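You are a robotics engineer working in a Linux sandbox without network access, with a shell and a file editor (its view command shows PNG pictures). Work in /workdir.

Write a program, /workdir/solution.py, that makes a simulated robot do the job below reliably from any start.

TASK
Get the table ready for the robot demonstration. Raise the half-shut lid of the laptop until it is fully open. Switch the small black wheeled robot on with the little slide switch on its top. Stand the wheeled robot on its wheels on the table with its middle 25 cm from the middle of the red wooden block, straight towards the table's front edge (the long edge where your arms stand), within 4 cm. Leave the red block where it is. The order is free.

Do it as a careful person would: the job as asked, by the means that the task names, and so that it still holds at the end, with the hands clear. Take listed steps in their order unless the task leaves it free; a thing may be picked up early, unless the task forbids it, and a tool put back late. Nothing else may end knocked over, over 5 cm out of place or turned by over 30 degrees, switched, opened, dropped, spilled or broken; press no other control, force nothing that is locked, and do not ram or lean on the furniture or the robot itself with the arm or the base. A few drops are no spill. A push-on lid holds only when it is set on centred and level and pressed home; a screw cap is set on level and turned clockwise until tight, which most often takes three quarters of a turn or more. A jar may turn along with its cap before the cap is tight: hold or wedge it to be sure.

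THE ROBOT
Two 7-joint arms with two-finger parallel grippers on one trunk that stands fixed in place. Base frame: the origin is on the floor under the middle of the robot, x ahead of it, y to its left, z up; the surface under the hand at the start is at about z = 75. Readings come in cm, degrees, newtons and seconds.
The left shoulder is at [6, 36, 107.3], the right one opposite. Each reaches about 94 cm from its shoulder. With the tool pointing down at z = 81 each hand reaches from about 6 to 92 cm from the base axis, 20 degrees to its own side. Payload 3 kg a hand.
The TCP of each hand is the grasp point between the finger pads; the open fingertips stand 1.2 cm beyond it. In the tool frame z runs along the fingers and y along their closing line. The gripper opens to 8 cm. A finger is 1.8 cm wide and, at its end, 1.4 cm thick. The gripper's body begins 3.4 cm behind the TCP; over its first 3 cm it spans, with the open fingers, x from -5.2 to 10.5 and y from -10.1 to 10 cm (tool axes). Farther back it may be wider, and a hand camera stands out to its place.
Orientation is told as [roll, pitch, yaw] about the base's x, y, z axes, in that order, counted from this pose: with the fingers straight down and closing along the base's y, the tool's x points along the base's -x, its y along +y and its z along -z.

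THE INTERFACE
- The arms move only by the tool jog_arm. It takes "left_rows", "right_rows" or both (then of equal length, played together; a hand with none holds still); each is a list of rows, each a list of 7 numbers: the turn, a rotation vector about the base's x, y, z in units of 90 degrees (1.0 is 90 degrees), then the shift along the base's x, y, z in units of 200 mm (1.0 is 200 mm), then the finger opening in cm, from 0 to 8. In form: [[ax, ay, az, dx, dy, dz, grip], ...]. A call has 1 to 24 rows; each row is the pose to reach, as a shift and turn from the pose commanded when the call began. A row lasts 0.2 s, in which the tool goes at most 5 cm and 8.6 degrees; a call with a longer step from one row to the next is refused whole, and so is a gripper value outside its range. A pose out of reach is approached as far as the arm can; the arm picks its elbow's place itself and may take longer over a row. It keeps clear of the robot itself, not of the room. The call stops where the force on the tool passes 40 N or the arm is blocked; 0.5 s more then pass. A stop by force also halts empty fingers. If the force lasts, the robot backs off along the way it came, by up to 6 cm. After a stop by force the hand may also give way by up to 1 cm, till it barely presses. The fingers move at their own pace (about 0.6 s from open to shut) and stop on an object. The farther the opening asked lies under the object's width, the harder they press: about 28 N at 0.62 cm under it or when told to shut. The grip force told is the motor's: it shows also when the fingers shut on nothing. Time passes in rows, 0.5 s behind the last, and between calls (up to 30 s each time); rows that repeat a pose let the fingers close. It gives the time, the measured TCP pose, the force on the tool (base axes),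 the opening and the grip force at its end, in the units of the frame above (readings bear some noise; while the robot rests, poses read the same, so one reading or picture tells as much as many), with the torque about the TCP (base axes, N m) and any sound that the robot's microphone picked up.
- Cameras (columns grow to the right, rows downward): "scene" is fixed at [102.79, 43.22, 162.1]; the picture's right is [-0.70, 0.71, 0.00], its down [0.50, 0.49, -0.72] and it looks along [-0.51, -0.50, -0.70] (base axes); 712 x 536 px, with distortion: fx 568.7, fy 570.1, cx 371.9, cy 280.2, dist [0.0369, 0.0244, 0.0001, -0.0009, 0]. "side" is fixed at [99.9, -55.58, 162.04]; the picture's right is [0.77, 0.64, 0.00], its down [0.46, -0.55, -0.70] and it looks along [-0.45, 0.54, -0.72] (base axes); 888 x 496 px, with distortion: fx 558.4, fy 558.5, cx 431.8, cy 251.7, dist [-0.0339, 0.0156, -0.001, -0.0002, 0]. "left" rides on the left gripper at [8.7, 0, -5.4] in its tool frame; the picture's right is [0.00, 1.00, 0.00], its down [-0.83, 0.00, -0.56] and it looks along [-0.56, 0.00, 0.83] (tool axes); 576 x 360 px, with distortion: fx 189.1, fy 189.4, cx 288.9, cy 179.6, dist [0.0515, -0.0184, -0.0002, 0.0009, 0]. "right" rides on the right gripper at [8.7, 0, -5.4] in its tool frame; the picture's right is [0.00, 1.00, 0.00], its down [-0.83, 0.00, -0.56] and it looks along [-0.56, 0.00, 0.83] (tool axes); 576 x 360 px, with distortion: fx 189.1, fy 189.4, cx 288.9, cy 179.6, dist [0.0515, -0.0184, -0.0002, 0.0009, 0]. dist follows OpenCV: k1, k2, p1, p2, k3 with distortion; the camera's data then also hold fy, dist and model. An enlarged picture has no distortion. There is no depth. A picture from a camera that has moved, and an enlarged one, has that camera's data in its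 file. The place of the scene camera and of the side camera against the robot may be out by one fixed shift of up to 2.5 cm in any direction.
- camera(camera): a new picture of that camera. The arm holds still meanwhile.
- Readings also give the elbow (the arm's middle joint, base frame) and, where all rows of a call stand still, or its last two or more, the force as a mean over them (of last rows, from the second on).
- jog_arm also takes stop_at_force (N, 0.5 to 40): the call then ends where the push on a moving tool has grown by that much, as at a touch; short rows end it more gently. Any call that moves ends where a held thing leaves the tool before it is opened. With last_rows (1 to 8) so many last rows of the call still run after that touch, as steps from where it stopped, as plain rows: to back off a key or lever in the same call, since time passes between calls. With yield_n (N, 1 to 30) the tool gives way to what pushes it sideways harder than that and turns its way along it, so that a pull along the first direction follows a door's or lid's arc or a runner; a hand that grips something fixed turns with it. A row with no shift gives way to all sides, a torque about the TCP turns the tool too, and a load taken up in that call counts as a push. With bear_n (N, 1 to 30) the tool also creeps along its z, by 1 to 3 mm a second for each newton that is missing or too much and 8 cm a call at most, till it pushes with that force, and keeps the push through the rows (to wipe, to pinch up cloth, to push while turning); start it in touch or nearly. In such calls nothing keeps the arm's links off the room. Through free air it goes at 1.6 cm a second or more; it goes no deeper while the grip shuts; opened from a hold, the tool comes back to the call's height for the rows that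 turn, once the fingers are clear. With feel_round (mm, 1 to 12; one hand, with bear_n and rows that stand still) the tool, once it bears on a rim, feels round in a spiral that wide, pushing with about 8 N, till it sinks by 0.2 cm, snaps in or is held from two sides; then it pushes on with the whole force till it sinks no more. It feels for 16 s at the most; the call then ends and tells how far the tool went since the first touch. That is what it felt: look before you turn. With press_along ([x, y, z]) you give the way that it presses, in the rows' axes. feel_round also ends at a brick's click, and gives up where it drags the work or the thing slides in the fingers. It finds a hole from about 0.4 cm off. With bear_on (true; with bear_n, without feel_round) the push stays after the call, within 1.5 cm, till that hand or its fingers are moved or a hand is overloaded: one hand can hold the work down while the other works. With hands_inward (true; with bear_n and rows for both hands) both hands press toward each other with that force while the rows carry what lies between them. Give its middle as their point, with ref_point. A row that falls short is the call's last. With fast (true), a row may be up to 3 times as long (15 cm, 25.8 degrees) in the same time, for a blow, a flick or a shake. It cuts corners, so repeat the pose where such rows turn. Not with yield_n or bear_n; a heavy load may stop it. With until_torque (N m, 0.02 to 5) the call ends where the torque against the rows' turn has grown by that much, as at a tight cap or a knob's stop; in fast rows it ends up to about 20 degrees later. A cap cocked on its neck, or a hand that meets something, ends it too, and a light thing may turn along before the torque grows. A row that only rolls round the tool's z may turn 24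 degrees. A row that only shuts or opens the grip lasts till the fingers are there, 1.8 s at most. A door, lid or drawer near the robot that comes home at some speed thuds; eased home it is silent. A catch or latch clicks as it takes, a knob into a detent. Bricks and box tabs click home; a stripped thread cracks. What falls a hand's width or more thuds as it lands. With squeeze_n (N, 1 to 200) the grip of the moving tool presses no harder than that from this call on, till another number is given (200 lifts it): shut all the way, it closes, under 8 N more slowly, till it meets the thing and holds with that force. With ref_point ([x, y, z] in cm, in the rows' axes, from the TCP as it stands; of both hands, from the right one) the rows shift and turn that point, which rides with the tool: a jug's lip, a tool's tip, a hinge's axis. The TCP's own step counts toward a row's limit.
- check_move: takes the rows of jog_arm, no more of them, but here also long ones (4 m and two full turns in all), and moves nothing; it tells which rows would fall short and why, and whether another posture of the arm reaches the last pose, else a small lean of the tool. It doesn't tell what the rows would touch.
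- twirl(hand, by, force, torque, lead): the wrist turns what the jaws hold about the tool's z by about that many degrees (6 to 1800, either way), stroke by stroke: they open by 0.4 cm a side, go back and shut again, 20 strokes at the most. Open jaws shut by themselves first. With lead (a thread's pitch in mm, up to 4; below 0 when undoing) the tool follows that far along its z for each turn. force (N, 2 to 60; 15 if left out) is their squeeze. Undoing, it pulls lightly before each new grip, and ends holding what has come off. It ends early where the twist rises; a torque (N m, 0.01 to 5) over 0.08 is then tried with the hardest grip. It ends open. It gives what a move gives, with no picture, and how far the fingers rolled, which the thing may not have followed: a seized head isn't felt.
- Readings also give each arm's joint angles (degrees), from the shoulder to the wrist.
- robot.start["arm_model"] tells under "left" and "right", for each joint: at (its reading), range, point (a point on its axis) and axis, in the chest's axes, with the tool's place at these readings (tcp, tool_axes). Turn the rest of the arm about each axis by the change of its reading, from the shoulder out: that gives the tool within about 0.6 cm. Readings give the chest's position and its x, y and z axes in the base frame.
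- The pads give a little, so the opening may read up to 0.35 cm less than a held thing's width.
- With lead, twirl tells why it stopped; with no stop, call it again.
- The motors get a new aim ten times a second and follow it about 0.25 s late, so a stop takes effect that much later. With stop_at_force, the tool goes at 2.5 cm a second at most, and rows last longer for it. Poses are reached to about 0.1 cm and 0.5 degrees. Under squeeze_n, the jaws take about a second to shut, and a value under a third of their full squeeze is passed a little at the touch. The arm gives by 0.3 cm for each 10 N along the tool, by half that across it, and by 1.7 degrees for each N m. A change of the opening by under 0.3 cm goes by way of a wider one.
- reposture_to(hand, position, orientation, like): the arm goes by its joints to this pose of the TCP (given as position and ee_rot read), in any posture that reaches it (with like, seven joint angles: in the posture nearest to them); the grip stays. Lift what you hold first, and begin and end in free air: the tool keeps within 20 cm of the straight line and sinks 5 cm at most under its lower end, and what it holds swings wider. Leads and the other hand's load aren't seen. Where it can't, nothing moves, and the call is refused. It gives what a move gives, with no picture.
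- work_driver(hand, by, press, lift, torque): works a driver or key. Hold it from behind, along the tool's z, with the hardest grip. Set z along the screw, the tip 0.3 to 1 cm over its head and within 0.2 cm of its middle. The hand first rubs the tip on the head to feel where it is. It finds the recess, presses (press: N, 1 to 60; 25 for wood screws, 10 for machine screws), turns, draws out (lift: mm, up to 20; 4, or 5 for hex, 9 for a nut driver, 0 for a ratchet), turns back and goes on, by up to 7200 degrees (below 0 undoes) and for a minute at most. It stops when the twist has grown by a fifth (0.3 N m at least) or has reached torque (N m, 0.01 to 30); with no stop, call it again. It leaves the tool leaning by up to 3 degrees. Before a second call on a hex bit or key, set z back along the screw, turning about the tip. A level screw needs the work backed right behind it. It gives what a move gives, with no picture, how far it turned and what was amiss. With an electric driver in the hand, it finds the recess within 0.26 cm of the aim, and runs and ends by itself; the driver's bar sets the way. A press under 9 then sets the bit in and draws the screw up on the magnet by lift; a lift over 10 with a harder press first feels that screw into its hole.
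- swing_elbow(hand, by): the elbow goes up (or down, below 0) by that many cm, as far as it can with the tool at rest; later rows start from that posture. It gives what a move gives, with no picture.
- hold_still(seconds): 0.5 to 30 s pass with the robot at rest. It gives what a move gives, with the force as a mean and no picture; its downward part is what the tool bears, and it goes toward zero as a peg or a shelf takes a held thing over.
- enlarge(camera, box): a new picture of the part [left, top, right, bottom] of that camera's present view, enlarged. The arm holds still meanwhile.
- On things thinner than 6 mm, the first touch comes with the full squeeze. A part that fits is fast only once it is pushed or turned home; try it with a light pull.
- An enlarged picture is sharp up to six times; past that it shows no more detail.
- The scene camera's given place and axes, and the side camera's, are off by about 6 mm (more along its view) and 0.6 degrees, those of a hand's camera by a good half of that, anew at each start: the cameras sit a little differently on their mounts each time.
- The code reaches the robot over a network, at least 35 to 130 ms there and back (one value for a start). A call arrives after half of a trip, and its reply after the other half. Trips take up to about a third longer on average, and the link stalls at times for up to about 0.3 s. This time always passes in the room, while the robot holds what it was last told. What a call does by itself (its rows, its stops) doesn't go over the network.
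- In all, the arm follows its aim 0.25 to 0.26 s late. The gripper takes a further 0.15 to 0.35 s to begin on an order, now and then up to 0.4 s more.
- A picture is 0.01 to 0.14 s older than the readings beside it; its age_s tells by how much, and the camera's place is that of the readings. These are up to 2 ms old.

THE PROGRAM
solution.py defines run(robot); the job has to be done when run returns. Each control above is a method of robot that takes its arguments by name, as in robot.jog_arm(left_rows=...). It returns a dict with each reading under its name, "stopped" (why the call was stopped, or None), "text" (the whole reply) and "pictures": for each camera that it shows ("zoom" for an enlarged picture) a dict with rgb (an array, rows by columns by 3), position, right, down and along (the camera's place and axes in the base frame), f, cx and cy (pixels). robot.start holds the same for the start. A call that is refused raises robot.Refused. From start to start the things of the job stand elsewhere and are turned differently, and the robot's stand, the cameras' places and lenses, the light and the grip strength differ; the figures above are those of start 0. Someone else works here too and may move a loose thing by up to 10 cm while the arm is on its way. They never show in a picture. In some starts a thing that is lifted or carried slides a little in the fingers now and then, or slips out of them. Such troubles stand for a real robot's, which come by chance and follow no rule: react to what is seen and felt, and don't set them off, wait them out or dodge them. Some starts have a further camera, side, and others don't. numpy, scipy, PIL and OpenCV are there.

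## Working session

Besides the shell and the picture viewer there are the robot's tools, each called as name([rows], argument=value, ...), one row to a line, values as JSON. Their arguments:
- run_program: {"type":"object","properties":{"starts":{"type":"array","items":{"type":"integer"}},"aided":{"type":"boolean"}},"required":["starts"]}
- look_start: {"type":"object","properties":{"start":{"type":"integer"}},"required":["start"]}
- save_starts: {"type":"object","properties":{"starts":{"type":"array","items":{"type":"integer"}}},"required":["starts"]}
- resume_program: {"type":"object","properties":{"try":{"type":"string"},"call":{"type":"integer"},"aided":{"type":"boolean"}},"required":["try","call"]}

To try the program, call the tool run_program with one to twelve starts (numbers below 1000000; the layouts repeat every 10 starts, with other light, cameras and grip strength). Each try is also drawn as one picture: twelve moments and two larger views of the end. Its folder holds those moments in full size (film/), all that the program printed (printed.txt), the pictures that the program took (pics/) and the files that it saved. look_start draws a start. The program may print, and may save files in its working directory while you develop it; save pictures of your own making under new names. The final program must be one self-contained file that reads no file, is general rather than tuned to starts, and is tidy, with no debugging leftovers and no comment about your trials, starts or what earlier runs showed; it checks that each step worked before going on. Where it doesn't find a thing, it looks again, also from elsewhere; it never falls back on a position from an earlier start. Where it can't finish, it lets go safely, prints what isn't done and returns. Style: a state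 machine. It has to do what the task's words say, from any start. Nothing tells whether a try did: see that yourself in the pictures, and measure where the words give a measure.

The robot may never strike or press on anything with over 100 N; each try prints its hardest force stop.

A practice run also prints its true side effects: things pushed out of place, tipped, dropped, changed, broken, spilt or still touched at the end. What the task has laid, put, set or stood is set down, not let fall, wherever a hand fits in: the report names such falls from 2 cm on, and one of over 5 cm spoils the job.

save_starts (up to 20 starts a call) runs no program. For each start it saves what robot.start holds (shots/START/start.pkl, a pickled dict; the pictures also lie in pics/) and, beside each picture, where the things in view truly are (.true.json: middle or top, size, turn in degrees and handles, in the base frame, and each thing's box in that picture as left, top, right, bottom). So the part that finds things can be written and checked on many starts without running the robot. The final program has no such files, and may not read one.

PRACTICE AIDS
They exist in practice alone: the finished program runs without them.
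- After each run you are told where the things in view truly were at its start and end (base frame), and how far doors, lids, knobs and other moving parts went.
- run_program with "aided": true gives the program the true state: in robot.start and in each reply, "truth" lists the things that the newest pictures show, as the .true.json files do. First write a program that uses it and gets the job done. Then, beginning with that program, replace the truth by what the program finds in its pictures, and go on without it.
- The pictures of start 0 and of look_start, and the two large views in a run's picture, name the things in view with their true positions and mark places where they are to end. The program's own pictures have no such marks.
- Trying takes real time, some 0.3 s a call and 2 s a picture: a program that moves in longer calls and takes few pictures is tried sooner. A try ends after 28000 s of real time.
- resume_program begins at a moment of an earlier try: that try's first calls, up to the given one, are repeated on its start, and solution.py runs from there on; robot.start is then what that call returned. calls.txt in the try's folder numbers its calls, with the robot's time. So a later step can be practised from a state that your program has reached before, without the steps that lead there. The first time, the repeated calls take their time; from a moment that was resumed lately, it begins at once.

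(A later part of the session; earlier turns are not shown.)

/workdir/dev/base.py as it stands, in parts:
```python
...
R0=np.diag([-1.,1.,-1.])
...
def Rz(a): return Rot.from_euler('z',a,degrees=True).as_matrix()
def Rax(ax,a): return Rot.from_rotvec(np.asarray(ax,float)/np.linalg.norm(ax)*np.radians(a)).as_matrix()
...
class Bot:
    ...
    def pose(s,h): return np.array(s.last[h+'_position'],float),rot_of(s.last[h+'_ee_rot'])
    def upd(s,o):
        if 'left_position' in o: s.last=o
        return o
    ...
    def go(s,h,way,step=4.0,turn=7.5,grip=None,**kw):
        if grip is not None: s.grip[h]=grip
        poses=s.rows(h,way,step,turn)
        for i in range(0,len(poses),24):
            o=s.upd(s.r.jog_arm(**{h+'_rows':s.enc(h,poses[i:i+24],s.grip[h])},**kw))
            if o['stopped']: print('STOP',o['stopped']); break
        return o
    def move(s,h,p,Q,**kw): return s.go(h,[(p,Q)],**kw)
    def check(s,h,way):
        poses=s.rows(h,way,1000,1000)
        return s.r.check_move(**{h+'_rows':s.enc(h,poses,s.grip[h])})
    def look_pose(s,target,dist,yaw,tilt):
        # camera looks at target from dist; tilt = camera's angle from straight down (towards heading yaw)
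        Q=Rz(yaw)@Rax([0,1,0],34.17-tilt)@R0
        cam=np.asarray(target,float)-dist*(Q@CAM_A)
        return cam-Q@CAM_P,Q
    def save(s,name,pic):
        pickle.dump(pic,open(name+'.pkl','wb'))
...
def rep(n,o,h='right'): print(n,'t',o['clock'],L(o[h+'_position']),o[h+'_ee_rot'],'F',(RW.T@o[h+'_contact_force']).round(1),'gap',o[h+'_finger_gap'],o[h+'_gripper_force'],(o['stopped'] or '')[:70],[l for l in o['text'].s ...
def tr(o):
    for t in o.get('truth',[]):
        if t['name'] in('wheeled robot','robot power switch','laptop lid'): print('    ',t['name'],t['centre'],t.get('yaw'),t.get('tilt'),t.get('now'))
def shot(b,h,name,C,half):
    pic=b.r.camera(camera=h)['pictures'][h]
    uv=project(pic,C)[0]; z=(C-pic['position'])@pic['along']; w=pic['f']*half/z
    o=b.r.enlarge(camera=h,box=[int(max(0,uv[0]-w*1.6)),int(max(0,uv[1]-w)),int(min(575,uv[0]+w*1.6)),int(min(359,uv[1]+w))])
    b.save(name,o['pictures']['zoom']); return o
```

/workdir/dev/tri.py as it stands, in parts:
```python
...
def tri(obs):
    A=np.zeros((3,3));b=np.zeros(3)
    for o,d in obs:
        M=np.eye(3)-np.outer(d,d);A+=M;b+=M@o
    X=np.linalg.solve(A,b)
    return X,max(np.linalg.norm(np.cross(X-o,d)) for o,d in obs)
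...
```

View /workdir/dev/a.png

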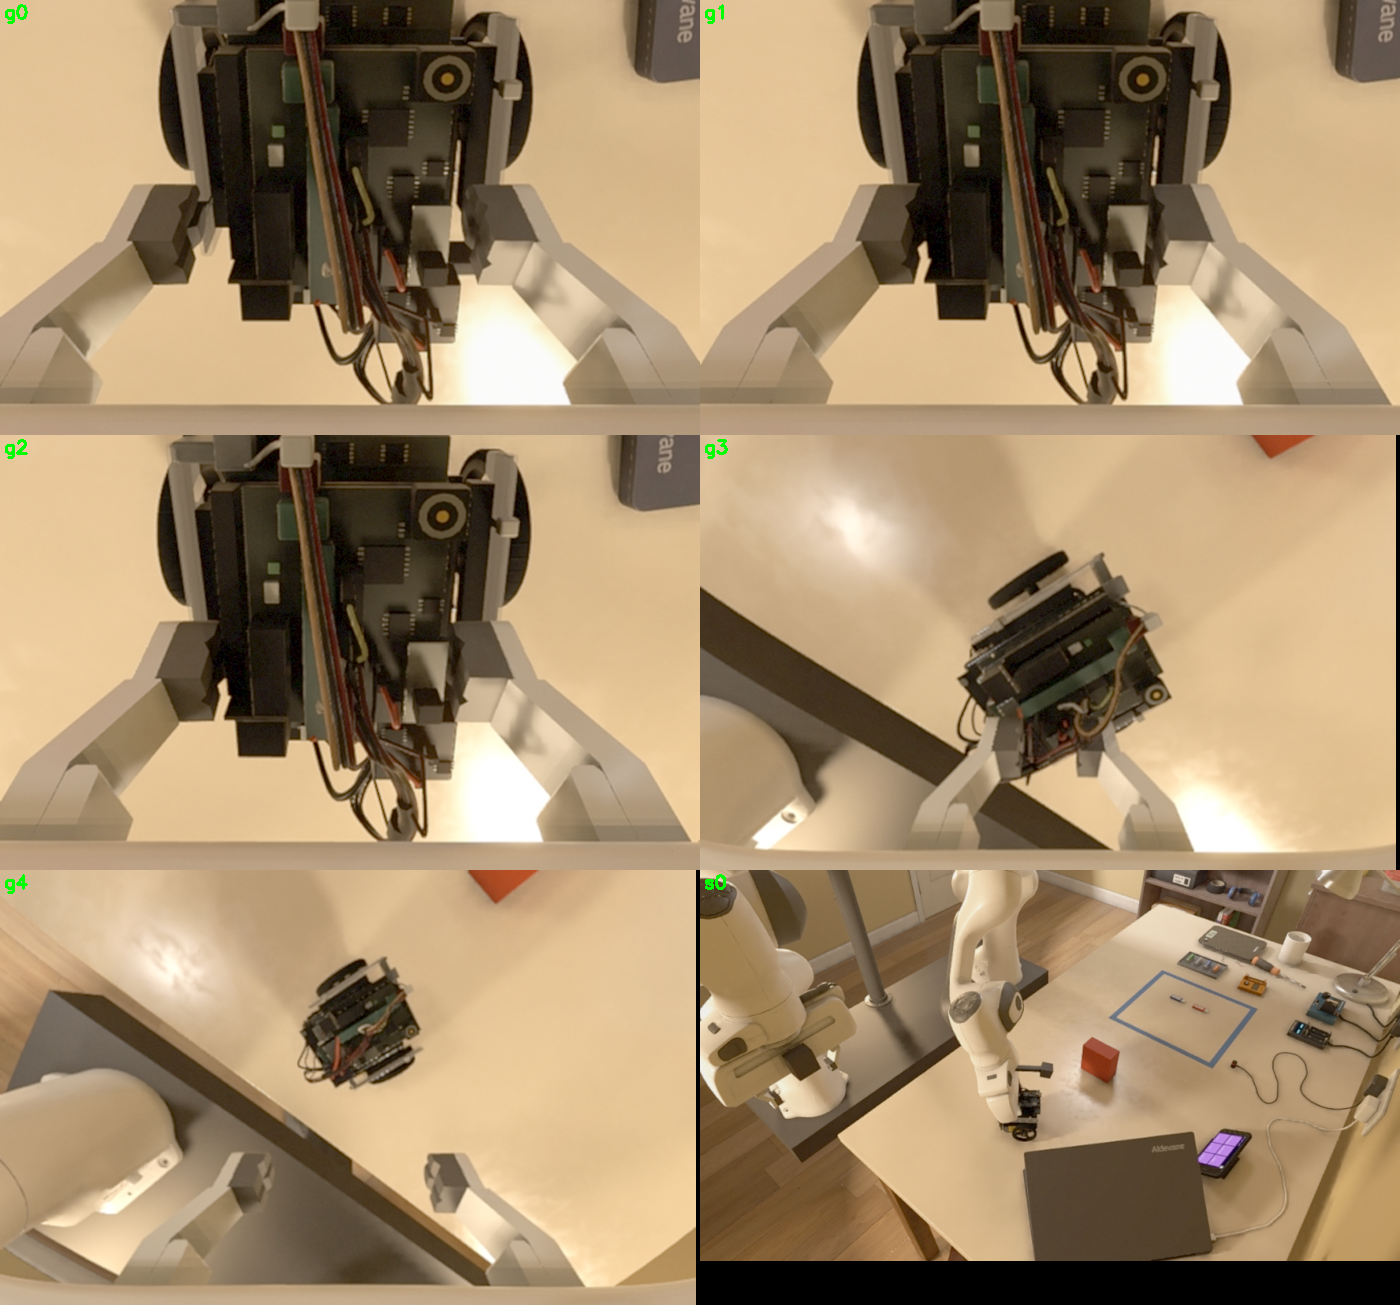

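View /workdir/dev/b.png

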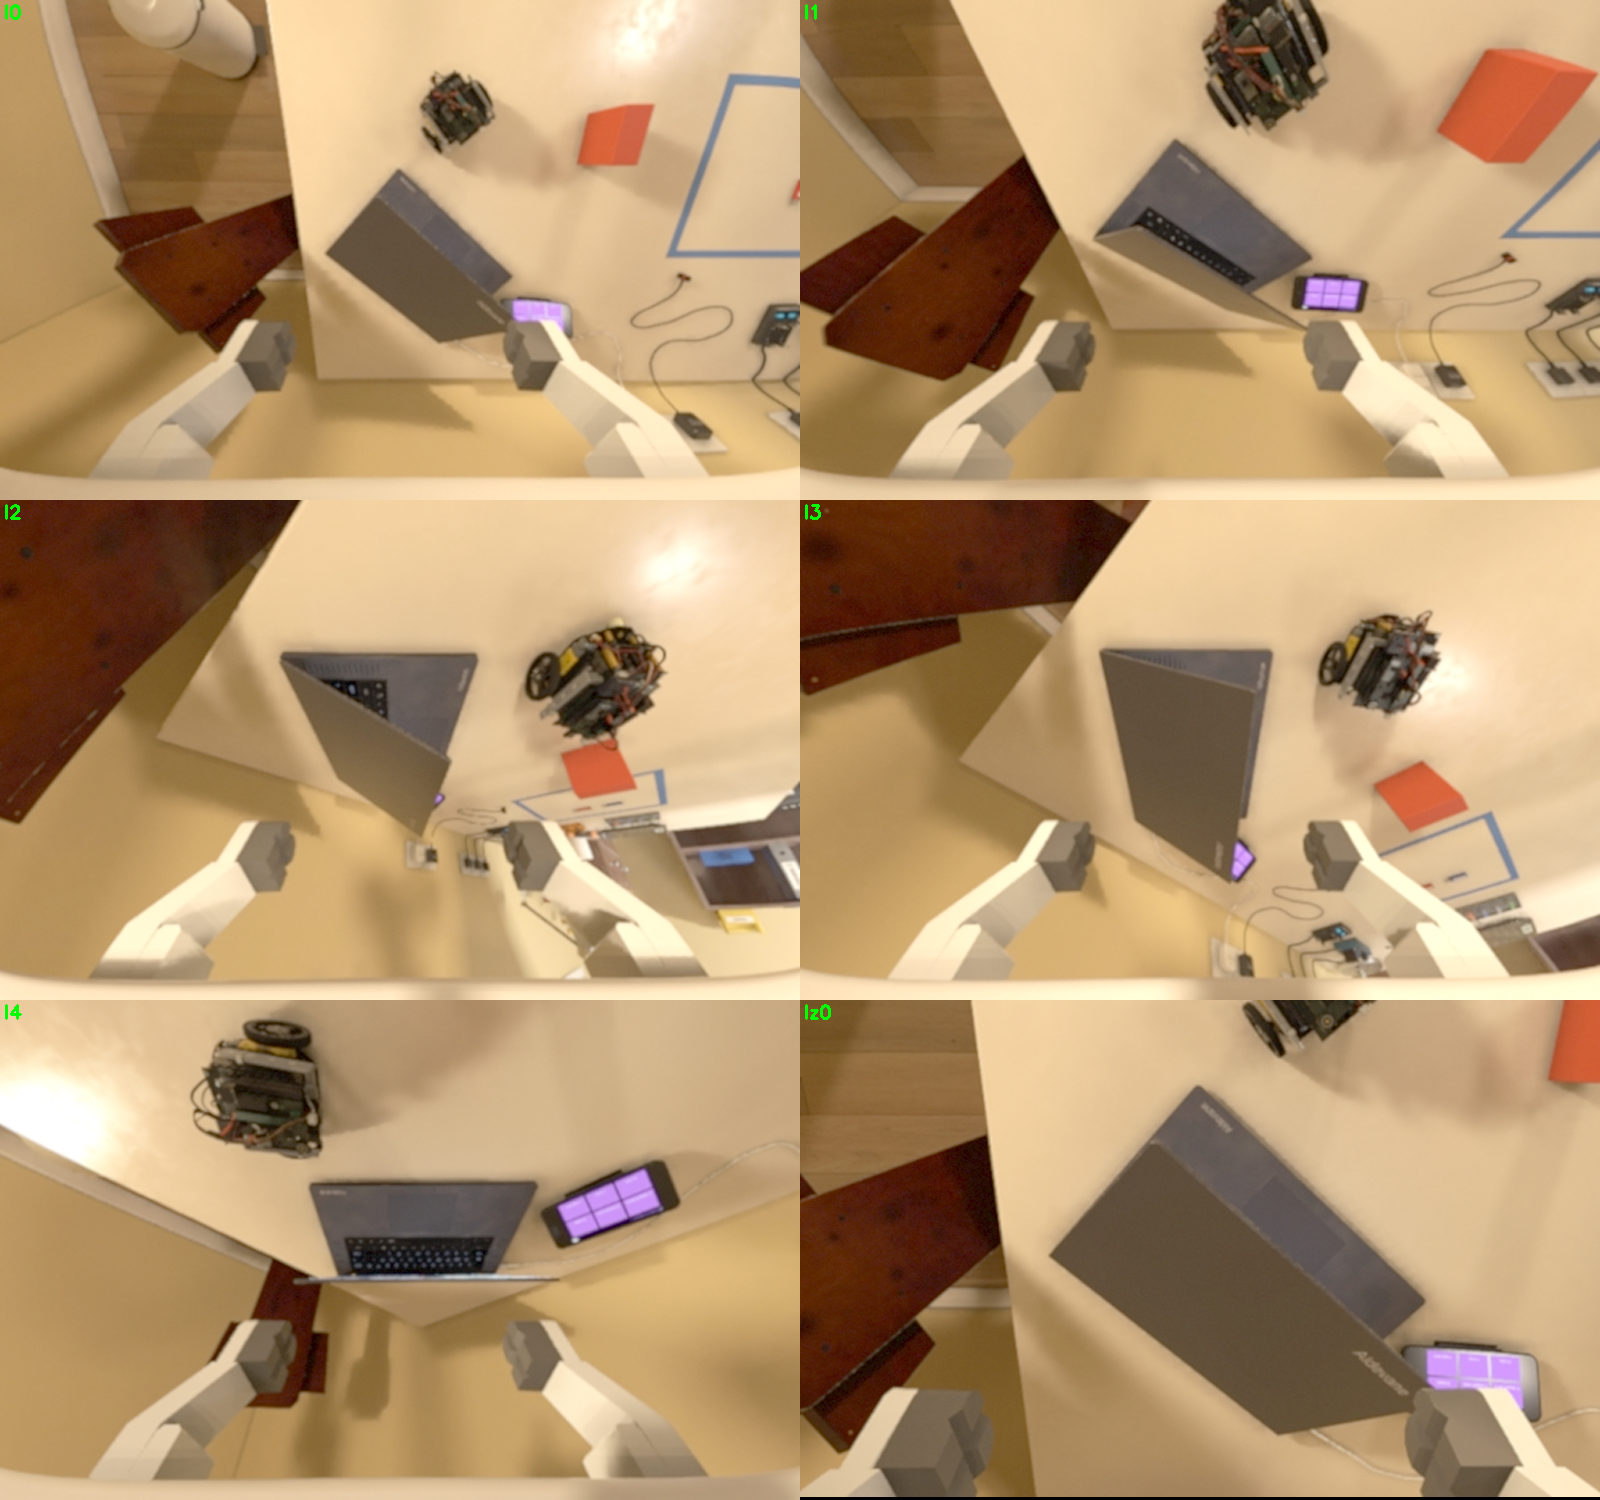

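```bash
cd /workdir; cat > dev/e7.py <<'E'
def run(robot):
    b=Bot(robot); h='left'; b.grip[h]=0
    b.upd(robot.hold_still(seconds=0.5))
    p0,Q0=b.pose(h)
    d=np.array([33.8-54,18.3+9.7,0])
    for i in range(1,11):
        o=b.move(h,p0+d*i/10,Q0,step=1.0); rep('carry',o,h); print(o['left_torque'])
        tr(shot(b,h,f'g{i}',b.pose(h)[0],6))
        if o['left_finger_gap']<5: break
E
cat dev/base.py dev/e7.py > solution.py
```

```text
(no output)
```

resume_program(try="runs/007_start0", call=37, aided=true)

```text
start 0: the program ran to its end; ended at 41 s after 7 calls; force stops 0; side effects: rover is still touched; picture: runs/008_start0/film.png
truly, at the start (base frame, cm): laptop lid middle [85.7, -15.3, 83.4], turned to 35.0 degrees (shut 0.0, open 105.0); wheeled robot middle [54.0, -9.7, 81.4], turned -140.0 degrees; table middle [69.5, 40.0, 37.5], turned -90.0 degrees; obstacle block middle [58.8, 18.3, 79.5], turned 0.0 degrees; right robot wheel middle [58.8, -12.5, 77.9], turned to -0.0 degrees (shut 0.0, open 360.0); left robot wheel middle [52.1, -4.4, 77.9], turned to -0.0 degrees (shut 0.0, open 360.0); right arrow key middle [75.7, -23.5, 76.2], slid to -0.0 (shut 0.0, open 0.2)
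truly, at the end (base frame, cm): laptop lid middle [85.7, -15.3, 83.4], turned to 35.0 degrees (shut 0.0, open 105.0); robot power switch middle [50.7, -5.4, 84.6], slid to 0.0 (shut 0.0, open 0.7); wheeled robot middle [49.6, -3.9, 81.4], turned -140.0 degrees; table middle [69.5, 40.0, 37.5], turned -90.0 degrees; right robot wheel middle [54.4, -6.7, 77.9], turned to 3.8 degrees (shut 0.0, open 360.0); left robot wheel middle [47.7, 1.4, 77.9], turned to 11.5 degrees (shut 0.0, open 360.0); obstacle block middle [58.8, 18.3, 79.5], turned 0.0 degrees; trackpad middle [79.4, -9.6, 76.2], slid to -0.0 (shut 0.0, open 0.1); second shift key middle [77.9, -23.9, 76.2], slid to -0.0 (shut 0.0, open 0.2); laptop middle [84.1, -13.8, 75.6], turned -132.0 degrees; enter key middle [79.0, -25.6, 76.2], slid to -0.0 (shut 0.0, open 0.2); ctrl key middle [92.8, -4.7, 76.2], slid to -0.0 (shut 0.0, open 0.2); shift key middle [93.6, -6.7, 76.2], slid to -0.0 (shut 0.0, open 0.2)
truly, parts that move: laptop lid turns from 0 (shut) to 105 (open) degrees: 35 at the start, 35 to 35 on the way, 35 at the end; right robot wheel turns from 0 (shut) to 360 (open) degrees: -0 at the start, -0 to 3.8 on the way, 3.8 at the end; left robot wheel turns from 0 (shut) to 360 (open) degrees: -0 at the start, -0 to 11.5 on the way, 11.5 at the end; right arrow key slides from 0 (shut) to 2 (open) mm: -0 at the start, -0 to -0 on the way, -0 at the end; down arrow key slides from 0 (shut) to 2 (open) mm: -0 at the start, -0 to -0 on the way, -0 at the end; up arrow key slides from 0 (shut) to 2 (open) mm: -0 at the start, -0 to -0 on the way, -0 at the end; second shift key slides from 0 (shut) to 2 (open) mm: -0 at the start, -0 to -0 on the way, -0 at the end; left arrow key slides from 0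 (shut) to 2 (open) mm: -0 at the start, -0 to -0 on the way, -0 at the end
carry t 38.9 [ 0.55  3.82 85.31] [0.2, 18.2, -140.1] F [-0.1 -0.2 -4.6] gap 5.68 25.4  []
[0.0, 0.0, 0.0]
     laptop lid [85.7, -15.3, 83.4] None None 35.0
     robot power switch [53.0, -8.3, 85.7] None None 0.0
     wheeled robot [51.9, -6.8, 82.5] -140.0 0 None
carry t 41.1 [ 0.67  7.23 85.4 ] [0.1, 18.2, -140.0] F [0.9 0.6 2. ] gap 4.38 25.4  []
[0.0, 0.01, -0.02]
     laptop lid [85.7, -15.3, 83.4] None None 35.0
     robot power switch [50.7, -5.4, 84.6] None None 0.0
     wheeled robot [49.6, -3.9, 81.4] -140.0 0 None
```

```bash
cd /workdir; cat > dev/tri2.py <<'E'
import sys; sys.path.insert(0,'dev')
from tri import *
P=[pickle.load(open(f'runs/007_start0/l{i}.pkl','rb')) for i in range(5)]
x=np.array([0.047,0.263,0.928,-0.502,0.204,0.574])
def o(X,Y):
    p=P[int(Y//500)*2+int(X//800)]; s=800/576
    K=np.array([[p['f'],0,p['cx']],[0,p['fy'],p['cy']],[0,0,1]])
    n=cv2.undistortPoints(np.array([[[(X%800+.5)/s-.5,(Y%500+.5)/s-.5]]]),K,np.array(p['dist']))[0,0]
    M=np.c_[p['right'],p['down'],p['along']]
    d=M@Rot.from_rotvec(np.radians(x[3:])).as_matrix()@np.r_[n,1]
    return p['position']+M@x[:3],d/np.linalg.norm(d)
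F={'baseFR':[o(399,169),o(1176,140),o(477,654),o(1271,651),o(310,1184)],'hingeR':[o(326,253),o(1094,238),o(281,656),o(1101,652)],
'lidTR':[o(380,194),o(1142,226),o(451,761),o(1255,692),o(294,1281)],'baseFL':[o(512,277),o(1312,258),o(1246,817),o(537,1184)],
'hingeL':[o(441,342),o(338,777),o(1134,820)],'lidTL':[o(424,837),o(1232,884),o(559,1279)],
'chair1':[o(116,262),o(824,341)],'chair2':[o(181,333),o(945,380),o(18,823)]}
for n,ob in F.items():
    X,e=tri(ob); l=Rz(42)@(X-[92.6,-21.6,75.9]); print(n,X,l,round(e,2))
E
python3 dev/tri2.py; grep -h '"laptop"' -r shots/*/pics/*.true.json | head -1 | cut -c1-100
cat > dev/e8.py <<'E'
def run(robot):
    b=Bot(robot); h='right'
    H=np.array([92.6,-21.6,75.9]); RL=Rz(-42)
    Q=RL@Rax([0,1,0],-50)@R0   # fingers 40 deg below level
    def tip(a,r=22.0,off=0.0,y=-9): 
        a=np.radians(a); e=H+RL@np.array([-r*np.cos(a)+off*np.sin(a),y,r*np.sin(a)+off*np.cos(a)])
        return e-Q@np.array([-0.9,0,1.2])
    def rp(n,o): print(n,o['clock'],o[h+'_position'],o[h+'_ee_rot'],'F',(RL.T@o[h+'_contact_force']).round(1),o.get(h+'_mean force'),(o['stopped'] or '')[:70],[l for l in o['text'].split('\n') if 'heard' in l])
    def t2(o):
        for t in o['truth']:
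            if t['name'] in('laptop','laptop lid'): print('      ',t['name'],t['centre'],t.get('now'),t.get('pivot'),t.get('tilt'),t.get('size'))
    print(b.check(h,[(tip(35,26,-1.5)+[0,0,10],Q),(tip(35,26,-1.5),Q)]+[(tip(a),Q) for a in range(35,120,10)])['text'])
    b.move('left',[45,45,120],R0)
    rp('pre',b.move(h,tip(35,26,-1.5)+[0,0,10],Q,grip=0))
    rp('pre',b.move(h,tip(35,26,-1.5),Q,step=1.5,stop_at_force=4))
    rp('in',b.move(h,tip(35,22,-1.5),Q,step=0.5,stop_at_force=3)); t2(robot.camera(camera=h))
    a0=31
    for a in (38,45,60,75,90,98,101,103,105,106,107,108,109):
        way=[(tip(x),Q) for x in np.linspace(a0,a,int(np.ceil((a-a0)/2.5))+1)[1:]]; a0=a
        rp(f'arc {a}',b.go(h,way+[way[-1]]*3)); 
        if a in(45,90) or a>100: t2(robot.camera(camera=h))
    rp('back',b.move(h,tip(109,22,-8),Q,step=0.5)); t2(robot.camera(camera=h))
    rp('back',b.move(h,tip(109,22,-30),Q)); o=robot.camera(camera=h); t2(o); b.save('open',o['pictures'][h])
E
cat dev/base.py dev/e8.py > solution.py
```

```text
baseFR [ 64.07 -18.34  75.55] [-23.38 -16.66  -0.35] 0.13
hingeR [ 81.23 -34.18  76.13] [ -0.03 -16.95   0.23] 0.22
lidTR [ 67.22 -21.41  89.85] [-18.99 -16.84  13.95] 0.23
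baseFL [87.16  6.57 76.16] [-22.89  17.3    0.26] 0.22
hingeL [104.96  -8.64  76.15] [ 0.52 17.9   0.25] 0.25
lidTL [90.03  3.5  90.2 ] [-18.7   16.93  14.3 ] 0.2
chair1 [ 74.08 -52.82  98.6 ] [  7.13 -35.6   22.7 ] 0.14
chair2 [ 83.26 -45.85  98.63] [  9.28 -24.27  22.73] 2.26
```

run_program(starts=[0], aided=true)

```text
start 0: the program ran to its end; ended at 40 s after 32 calls; force stops 0; side effects: none; picture: runs/009_start0/film.png
truly, at the start (base frame, cm): laptop lid middle [85.7, -15.3, 83.4], turned to 35.0 degrees (shut 0.0, open 105.0); wheeled robot middle [54.0, -9.7, 81.4], turned -140.0 degrees; table middle [69.5, 40.0, 37.5], turned -90.0 degrees; obstacle block middle [58.8, 18.3, 79.5], turned 0.0 degrees; right robot wheel middle [58.8, -12.5, 77.9], turned to -0.0 degrees (shut 0.0, open 360.0); left robot wheel middle [52.1, -4.4, 77.9], turned to -0.0 degrees (shut 0.0, open 360.0); right arrow key middle [75.7, -23.5, 76.2], slid to -0.0 (shut 0.0, open 0.2)
truly, at the end (base frame, cm): laptop lid middle [95.8, -24.5, 87.0], turned to 107.7 degrees (shut 0.0, open 105.0); wheeled robot middle [54.0, -9.7, 81.4], turned -140.0 degrees; table middle [69.5, 40.0, 37.5], turned -90.0 degrees; right robot wheel middle [58.8, -12.5, 77.9], turned to -0.0 degrees (shut 0.0, open 360.0); trackpad middle [79.4, -9.6, 76.2], slid to -0.0 (shut 0.0, open 0.1); up arrow key middle [78.3, -20.7, 76.2], slid to -0.0 (shut 0.0, open 0.2); left arrow key middle [79.5, -19.3, 76.2], slid to -0.0 (shut 0.0, open 0.2); down arrow key middle [77.0, -22.1, 76.2], slid to -0.0 (shut 0.0, open 0.2); menu key middle [80.8, -17.9, 76.2], slid to -0.0 (shut 0.0, open 0.2); right arrow key middle [75.7, -23.5, 76.2], slid to -0.0 (shut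 0.0, open 0.2); slash key middle [80.0, -21.6, 76.2], slid to -0.0 (shut 0.0, open 0.2); full stop key middle [81.3, -20.2, 76.2], slid to -0.0 (shut 0.0, open 0.2); second shift key middle [77.9, -23.9, 76.2], slid to -0.0 (shut 0.0, open 0.2); comma key middle [82.5, -18.8, 76.2], slid to -0.0 (shut 0.0, open 0.2); m key middle [83.8, -17.4, 76.2], slid to -0.0 (shut 0.0, open 0.2); quote key middle [80.8, -23.6, 76.2], slid to -0.0 (shut 0.0, open 0.2)
truly, parts that move: laptop lid turns from 0 (shut) to 105 (open) degrees: 35 at the start, 35 to 107.7 on the way, 107.7 at the end; right robot wheel turns from 0 (shut) to 360 (open) degrees: -0 at the start, -0 to -0 on the way, -0 at the end; left robot wheel turns from 0 (shut) to 360 (open) degrees: -0 at the start, -0 to -0 on the way, -0 at the end; right arrow key slides from 0 (shut) to 2 (open) mm: -0 at the start, -0 to -0 on the way, -0 at the end; trackpad slides from 0 (shut) to 1 (open) mm: -0 at the start, -0 to -0 on the way, -0 at the end; up arrow key slides from 0 (shut) to 2 (open) mm: -0 at the start, -0 to -0 on the way, -0 at the end; down arrow key slides from 0 (shut) to 2 (open) mm: -0 at the start, -0 to -0 on the way, -0 at the end; left arrow key slides from 0 (shut) to 2 (open) mm: -0 at the start, -0 to -0 on the way, -0 at the end
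] F [0.6 0.1 0.4] None  []
in 11.6 [71.63, -14.65, 87.22] [0.4, -50.0, -42.3] F [ 0.5 -0.7 -0.2] None  []
       laptop lid [85.7, -15.3, 83.4] 35.0 [92.6, -21.6, 75.9] None None
       laptop [84.1, -13.8, 75.6] None None 0 [34.9, 24.1, 1.2]
arc 38 13.4 [72.65, -15.65, 89.45] [0.2, -50.4, -42.0] F [-3.7 -0.1 -3.2] [-1.58, 1.73, -3.08]  []
arc 45 15.2 [73.78, -16.97, 91.65] [-0.5, -49.8, -41.5] F [-2.3  0.5 -3.1] [-1.99, 1.69, -3.01]  []
       laptop lid [86.7, -16.2, 84.7] 43.8 [92.6, -21.6, 75.9] None None
arc 60 17.5 [77.18, -19.96, 94.94] [0.3, -49.8, -42.6] F [-3.1  0.3 -2.5] [-2.07, 1.76, -1.71]  []
arc 75 19.9 [81.27, -23.37, 97.37] [0.3, -50.2, -42.1] F [-2.7  0.4 -0.8] [-1.91, 1.52, -0.76]  []
arc 90 22.2 [85.47, -27.34, 97.85] [-0.5, -50.2, -41.4] F [ 0.1 -0.4  1. ] [-0.13, 0.27, 0.68]  []
       laptop lid [93.0, -22.0, 87.8] 89.0 [92.6, -21.6, 75.9] None None
arc 98 24.2 [87.76, -29.33, 97.77] [0.3, -49.8, -42.6] F [-0.8  0.3  0.8] [-0.8, 0.62, 0.49]  []
arc 101 25.8 [88.53, -30.12, 97.62] [0.3, -49.8, -42.1] F [-0.1  0.4  0.6] [-0.28, 0.31, 0.11]  []
       laptop lid [94.7, -23.4, 87.5] 99.8 [92.6, -21.6, 75.9] None None
arc 103 27.2 [89.13, -30.52, 97.49] [-0.5, -50.2, -41.4] F [-0.7  1.1 -0.7] [-0.63, 0.92, -0.16]  []
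       laptop lid [95.0, -23.7, 87.4] 101.6 [92.6, -21.6, 75.9] None None
arc 105 28.6 [89.74, -31.06, 97.12] [0.0, -49.9, -42.3] F [ 0.1 -0.1  0.7] [0.24, -0.17, -0.08]  []
       laptop lid [95.3, -24.0, 87.3] 104.0 [92.6, -21.6, 75.9] None None
arc 106 30.0 [89.99, -31.38, 97.24] [0.1, -49.9, -41.8] F [-2.   1.6 -0.3] [-0.33, 1.78, -0.37]  []
       laptop lid [95.4, -24.1, 87.2] 104.9 [92.6, -21.6, 75.9] None None
arc 107 31.4 [90.25, -31.66, 96.92] [0.1, -50.3, -42.2] F [-0.6  0.2 -0.5] [-0.07, 0.25, 0.28]  []
       laptop lid [95.6, -24.3, 87.2] 106.1 [92.6, -21.6, 75.9] None None
arc 108 32.7 [90.46, -31.88, 96.93] [0.2, -49.8, -42.2] F [-0.3  0.4 -0.2] [-0.27, 0.2, -0.24]  []
       laptop lid [95.7, -24.4, 87.1] 106.8 [92.6, -21.6, 75.9] None None
arc 109 34.1 [90.77, -32.04, 96.75] [-0.6, -50.3, -41.6] F [0.  0.7 0.5] [-0.14, 0.4, 0.27]  []
       laptop lid [95.8, -24.5, 87.0] 107.7 [92.6, -21.6, 75.9] None None
back 37.9 [85.32, -27.04, 99.55] [0.3, -50.0, -42.2] F [ 0.3  1.1 -0.4] None  []
       laptop lid [95.8, -24.5, 87.0] 107.7 [92.6, -21.6, 75.9] None None
back 39.9 [69.91, -13.07, 106.7] [0.0, -50.0, -41.8] F [0.6 0.8 0.5] None  []
       laptop lid [95.8, -24.5, 87.0] 107.7 [92.6, -21.6, 75.9] None None
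```

```bash
cd /workdir; cat runs/009_start0/calls.txt | tail -8; head -3 runs/009_start0/printed.txt
python3 - <<'E'
s=open('dev/e8.py').read()
i=s.index("    print(b.check"); 
s=s[:i]+'''    b.grip[h]=0; b.upd(robot.hold_still(seconds=0.5))
    print(b.check(h,[(tip(a),Q) for a in range(110,150,5)])['text'])
    a0=109
    for a in range(111,140,2):
        way=[(tip(a),Q)]
        o=b.go(h,way+[way[-1]]*3); rp(f'arc {a}',o); t2(robot.camera(camera=h))
        if np.linalg.norm(o[h+'_mean force'])>7: break
    rp('back',b.move(h,tip(a,22,-8),Q,step=0.5)); t2(robot.camera(camera=h))
    rp('back',b.move(h,tip(109,22,-30),Q)); o=robot.camera(camera=h); t2(o); b.save('open',o['pictures'][h])
'''
open('dev/e9.py','w').write(s)
E
cat dev/base.py dev/e9.py > solution.py
```

```text
25 32.7 s jog_arm
26 32.8 s camera
27 34.1 s jog_arm
28 34.2 s camera
29 37.9 s jog_arm
30 38.0 s camera
31 39.9 s jog_arm
32 40.0 s camera
every row is in reach
pre 4.8 [68.85, -12.46, 99.57] [-0.2, -49.9, -42.0] F [ 0.  -0.8  0.5] None  []
pre 9.3 [68.97, -12.43, 89.96] [-0.2, -49.9, -41.8] F [0.6 0.1 0.4] None  []
```

resume_program(try="runs/009_start0", call=28, aided=true)

```text
start 0: the program crashed; ended at 53 s after 28 calls; force stops 0; side effects: laptop lid is still touched; picture: runs/010_start0/film.png
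truly, at the start (base frame, cm): laptop lid middle [85.7, -15.3, 83.4], turned to 35.0 degrees (shut 0.0, open 105.0); wheeled robot middle [54.0, -9.7, 81.4], turned -140.0 degrees; table middle [69.5, 40.0, 37.5], turned -90.0 degrees; obstacle block middle [58.8, 18.3, 79.5], turned 0.0 degrees; right robot wheel middle [58.8, -12.5, 77.9], turned to -0.0 degrees (shut 0.0, open 360.0); left robot wheel middle [52.1, -4.4, 77.9], turned to -0.0 degrees (shut 0.0, open 360.0); right arrow key middle [75.7, -23.5, 76.2], slid to -0.0 (shut 0.0, open 0.2)
truly, at the end (base frame, cm): laptop lid middle [98.9, -27.2, 84.4], turned to 130.0 degrees (shut 0.0, open 105.0); wheeled robot middle [54.0, -9.7, 81.4], turned -140.0 degrees; table middle [69.5, 40.0, 37.5], turned -90.0 degrees; lights key middle [86.6, -25.4, 76.2], slid to -0.0 (shut 0.0, open 0.2); power key middle [83.5, -28.8, 76.2], slid to -0.0 (shut 0.0, open 0.2); play key middle [89.7, -22.0, 76.2], slid to -0.0 (shut 0.0, open 0.2); minus key middle [84.5, -25.1, 76.2], slid to -0.0 (shut 0.0, open 0.2); equals key middle [83.3, -26.6, 76.2], slid to -0.0 (shut 0.0, open 0.2); zero key middle [85.8, -23.7, 76.2], slid to -0.0 (shut 0.0, open 0.2); delete key middle [81.7, -28.3, 76.2], slid to -0.0 (shut 0.0, open 0.2); nine key middle [87.1, -22.3, 76.2], slid to -0.0 (shut 0.0, open 0.2); eight key middle [88.4, -20.9, 76.2], slid to -0.0 (shut 0.0, open 0.2); open bracket key middle [82.5, -24.6, 76.3], slid to -0.0 (shut 0.0, open 0.2); p key middle [83.8, -23.2, 76.3], slid to -0.0 (shut 0.0, open 0.2); seven key middle [89.7, -19.5, 76.2], slid to -0.0 (shut 0.0, open 0.2); close bracket key middle [81.2, -26.0, 76.3], slid to -0.0 (shut 0.0, open 0.2)
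truly, parts that move: laptop lid turns from 0 (shut) to 105 (open) degrees: 35 at the start, 35 to 130 on the way, 130 at the end; right robot wheel turns from 0 (shut) to 360 (open) degrees: -0 at the start, -0 to -0 on the way, -0 at the end; left robot wheel turns from 0 (shut) to 360 (open) degrees: -0 at the start, -0 to -0 on the way, -0 at the end; right arrow key slides from 0 (shut) to 2 (open) mm: -0 at the start, -0 to -0 on the way, -0 at the end; trackpad slides from 0 (shut) to 1 (open) mm: -0 at the start, -0 to -0 on the way, -0 at the end; up arrow key slides from 0 (shut) to 2 (open) mm: -0 at the start, -0 to -0 on the way, -0 at the end; down arrow key slides from 0 (shut) to 2 (open) mm: -0 at the start, -0 to -0 on the way, -0 at the end; left arrow key slides from 0 (shut) to 2 (open) mm: -0 at the start, -0 to -0 on the way, -0 at the end
 [92.6, -21.6, 75.9] None None
arc 113 38.0 [91.92, -33.02, 96.24] [0.2, -49.8, -41.7] F [-0.4 -0.1  0.4] [-0.17, -0.25, 0.12]  []
       laptop lid [96.5, -25.1, 86.7] 112.0 [92.6, -21.6, 75.9] None None
arc 115 39.4 [92.32, -33.5, 95.84] [0.1, -50.3, -42.2] F [0.8 0.  1.3] [-0.23, -0.01, 0.28]  []
       laptop lid [96.7, -25.3, 86.5] 114.0 [92.6, -21.6, 75.9] None None
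arc 117 40.8 [92.89, -33.95, 95.48] [0.2, -49.8, -42.2] F [-0.1  0.7  0.8] [0.49, 0.15, 0.11]  []
       laptop lid [97.0, -25.6, 86.3] 116.2 [92.6, -21.6, 75.9] None None
arc 119 42.2 [93.49, -34.5, 95.29] [-0.4, -50.2, -41.7] F [-0.3  0.1 -0.1] [0.17, 0.01, -0.01]  []
       laptop lid [97.3, -25.8, 86.1] 118.1 [92.6, -21.6, 75.9] None None
arc 121 43.6 [93.82, -34.8, 94.89] [-0.4, -49.7, -41.8] F [-0.9  1.2  0.3] [-0.16, 0.35, 0.24]  []
       laptop lid [97.5, -26.0, 85.9] 119.8 [92.6, -21.6, 75.9] None None
arc 123 45.0 [94.37, -35.34, 94.43] [0.3, -50.3, -42.3] F [ 0.1 -0.  -0.3] [0.55, 0.39, 0.05]  []
       laptop lid [97.8, -26.3, 85.6] 122.0 [92.6, -21.6, 75.9] None None
arc 125 46.4 [94.88, -35.79, 93.98] [-0.3, -49.8, -41.8] F [-0.1 -0.1  0.2] [0.33, -0.24, 0.3]  []
       laptop lid [98.0, -26.5, 85.3] 124.2 [92.6, -21.6, 75.9] None None
arc 127 47.8 [95.38, -36.12, 93.59] [0.3, -50.2, -41.9] F [-0.3  0.1 -0.4] [-0.06, 0.45, 0.36]  []
       laptop lid [98.3, -26.7, 85.1] 126.1 [92.6, -21.6, 75.9] None None
arc 129 49.2 [95.74, -36.43, 93.06] [0.3, -50.2, -42.4] F [-0.1 -0.1  0.7] [0.02, 0.16, 0.02]  []
       laptop lid [98.5, -26.9, 84.9] 127.8 [92.6, -21.6, 75.9] None None
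arc 131 50.7 [96.16, -37.03, 92.56] [-0.4, -49.6, -41.8] F [-0.1 -0.9 -0.4] [-0.36, 0.48, 0.33]  []
       laptop lid [98.7, -27.1, 84.6] 130.0 [92.6, -21.6, 75.9] None None
arc 133 52.1 [96.53, -37.14, 92.38] [0.3, -50.3, -42.0] F [-1.2 -0.9  4.8] [-2.62, -0.39, 5.11]  []
       laptop lid [98.9, -27.2, 84.4] 130.0 [92.6, -21.6, 75.9] None None
arc 135 52.9 [96.53, -37.12, 92.37] [0.4, -50.3, -42.1] F [-2.3 -1.4  4.8] None  []
       laptop lid [98.9, -27.2, 84.4] 130.0 [92.6, -21.6, 75.9] None None
Traceback (most recent call last):
  File "solution.py", line 93, in run
    if np.linalg.norm(o[h+'_mean force'])>7: break
                      ~^^^^^^^^^^^^^^^^^
KeyError: 'right_mean force'
```

```bash
cd /workdir; head -3 runs/010_start0/printed.txt | cut -c1-400
cat > dev/e10.py <<'E'
def run(robot):
    b=Bot(robot)
    T={t['name']:t for t in robot.start['truth']}
    C=np.array(T['wheeled robot']['centre'])+[0,0,2.5]
    def pic(n,h):
        o=robot.camera(camera=h); b.save(n,o['pictures'][h]); return o
    for k,pitch in enumerate((0,30)):
        Q=Rax([0,1,0],pitch)@R0
        b.move('left',[52,24,121],Q); b.move('right',[52,-26,121],Q)
        pic(f'sl{k}','left'); pic(f'sr{k}','right')
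    H=np.array(T['laptop lid']['pivot']); M=H+Rz(-42)@[-11,0,5]
    h='right'
    b.move('left',[42,42,121],R0)
    for i,(yaw,tilt,d) in enumerate([(20,35,45),(-25,35,48)]):
        p,Q=b.look_pose(M,d,yaw,tilt); print(p,b.check(h,[(p,Q)])['text'])
        b.move(h,p,Q); shot(b,h,f'lap{i}',M,24)
    b.move(h,[42,-45,121],R0)
    h='left'
    az=np.degrees(np.arctan2(C[1]-36,C[0]-6))
    b.move(h,[50,10,115],Rz(az-30)@R0)
    for i,(rel,tilt,d,half) in enumerate([(-100,0,28,10),(-170,5,22,6.5),(-130,34,22,6.5),(-60,30,22,6.5),(10,34,22,6.5),(70,5,22,6.5)]):
        p,Q=b.look_pose(C,d,az+rel,tilt); print(p,b.check(h,[(p,Q)])['text'])
        o=b.move(h,p,Q); b.upd(robot.hold_still(seconds=0.5)); o=shot(b,h,f'w{i}',C,half); print(b.last['left_joint angles'])
    pickle.dump((T,o['truth']),open('truth.pkl','wb'))
    if abs(robot.start['left_position'][0]-58.68)<0.01:
        b.move(h,[40,20,100],Rz(-44)@Rax([0,1,0],20)@R0)
        p0,_=b.pose(h); c=np.zeros(3)
        for d in [(0,0,-.5)]+[(0,0,-.1)]*3+[(0,0,.05)]*6+[(0,0,-.05)]*5+[(.1,0,0)]*4+[(-.1,0,0)]*4+[(0,.1,0)]*4+[(0,-.1,0)]*4:
            o=b.upd(robot.jog_arm(left_rows=[[0,0,0,*(np.array(d)/20),8]]*2)); c+=d
            print(c,np.array(o['left_position'])-p0-c,o['left_ee_rot'])
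        print(b.check(h,[(np.array([110,20,100.]),b.pose(h)[1])]))
        o=b.move(h,[105,20,125],R0); print(o['text'])
        o=b.upd(robot.jog_arm(left_rows=[[0,0,0,-.2,0,0,8]]*3)); print(o['left_position'])
E
cat dev/base.py dev/e10.py > solution.py
```

```text
right hand would fall short: row 6, 7, 8 (row 6: the arm is stretched; short by 0.9 cm and 0.0 degrees; no clear posture reaches the last pose from here)
arc 111 36.6 [91.37, -32.61, 96.58] [0.2, -49.8, -42.3] F [ 0.2 -0.8  0. ] [0.0, 0.15, -0.12]  []
       laptop lid [96.2, -24.8, 86.9] 110.0 [92.6, -21.6, 75.9] None None
```

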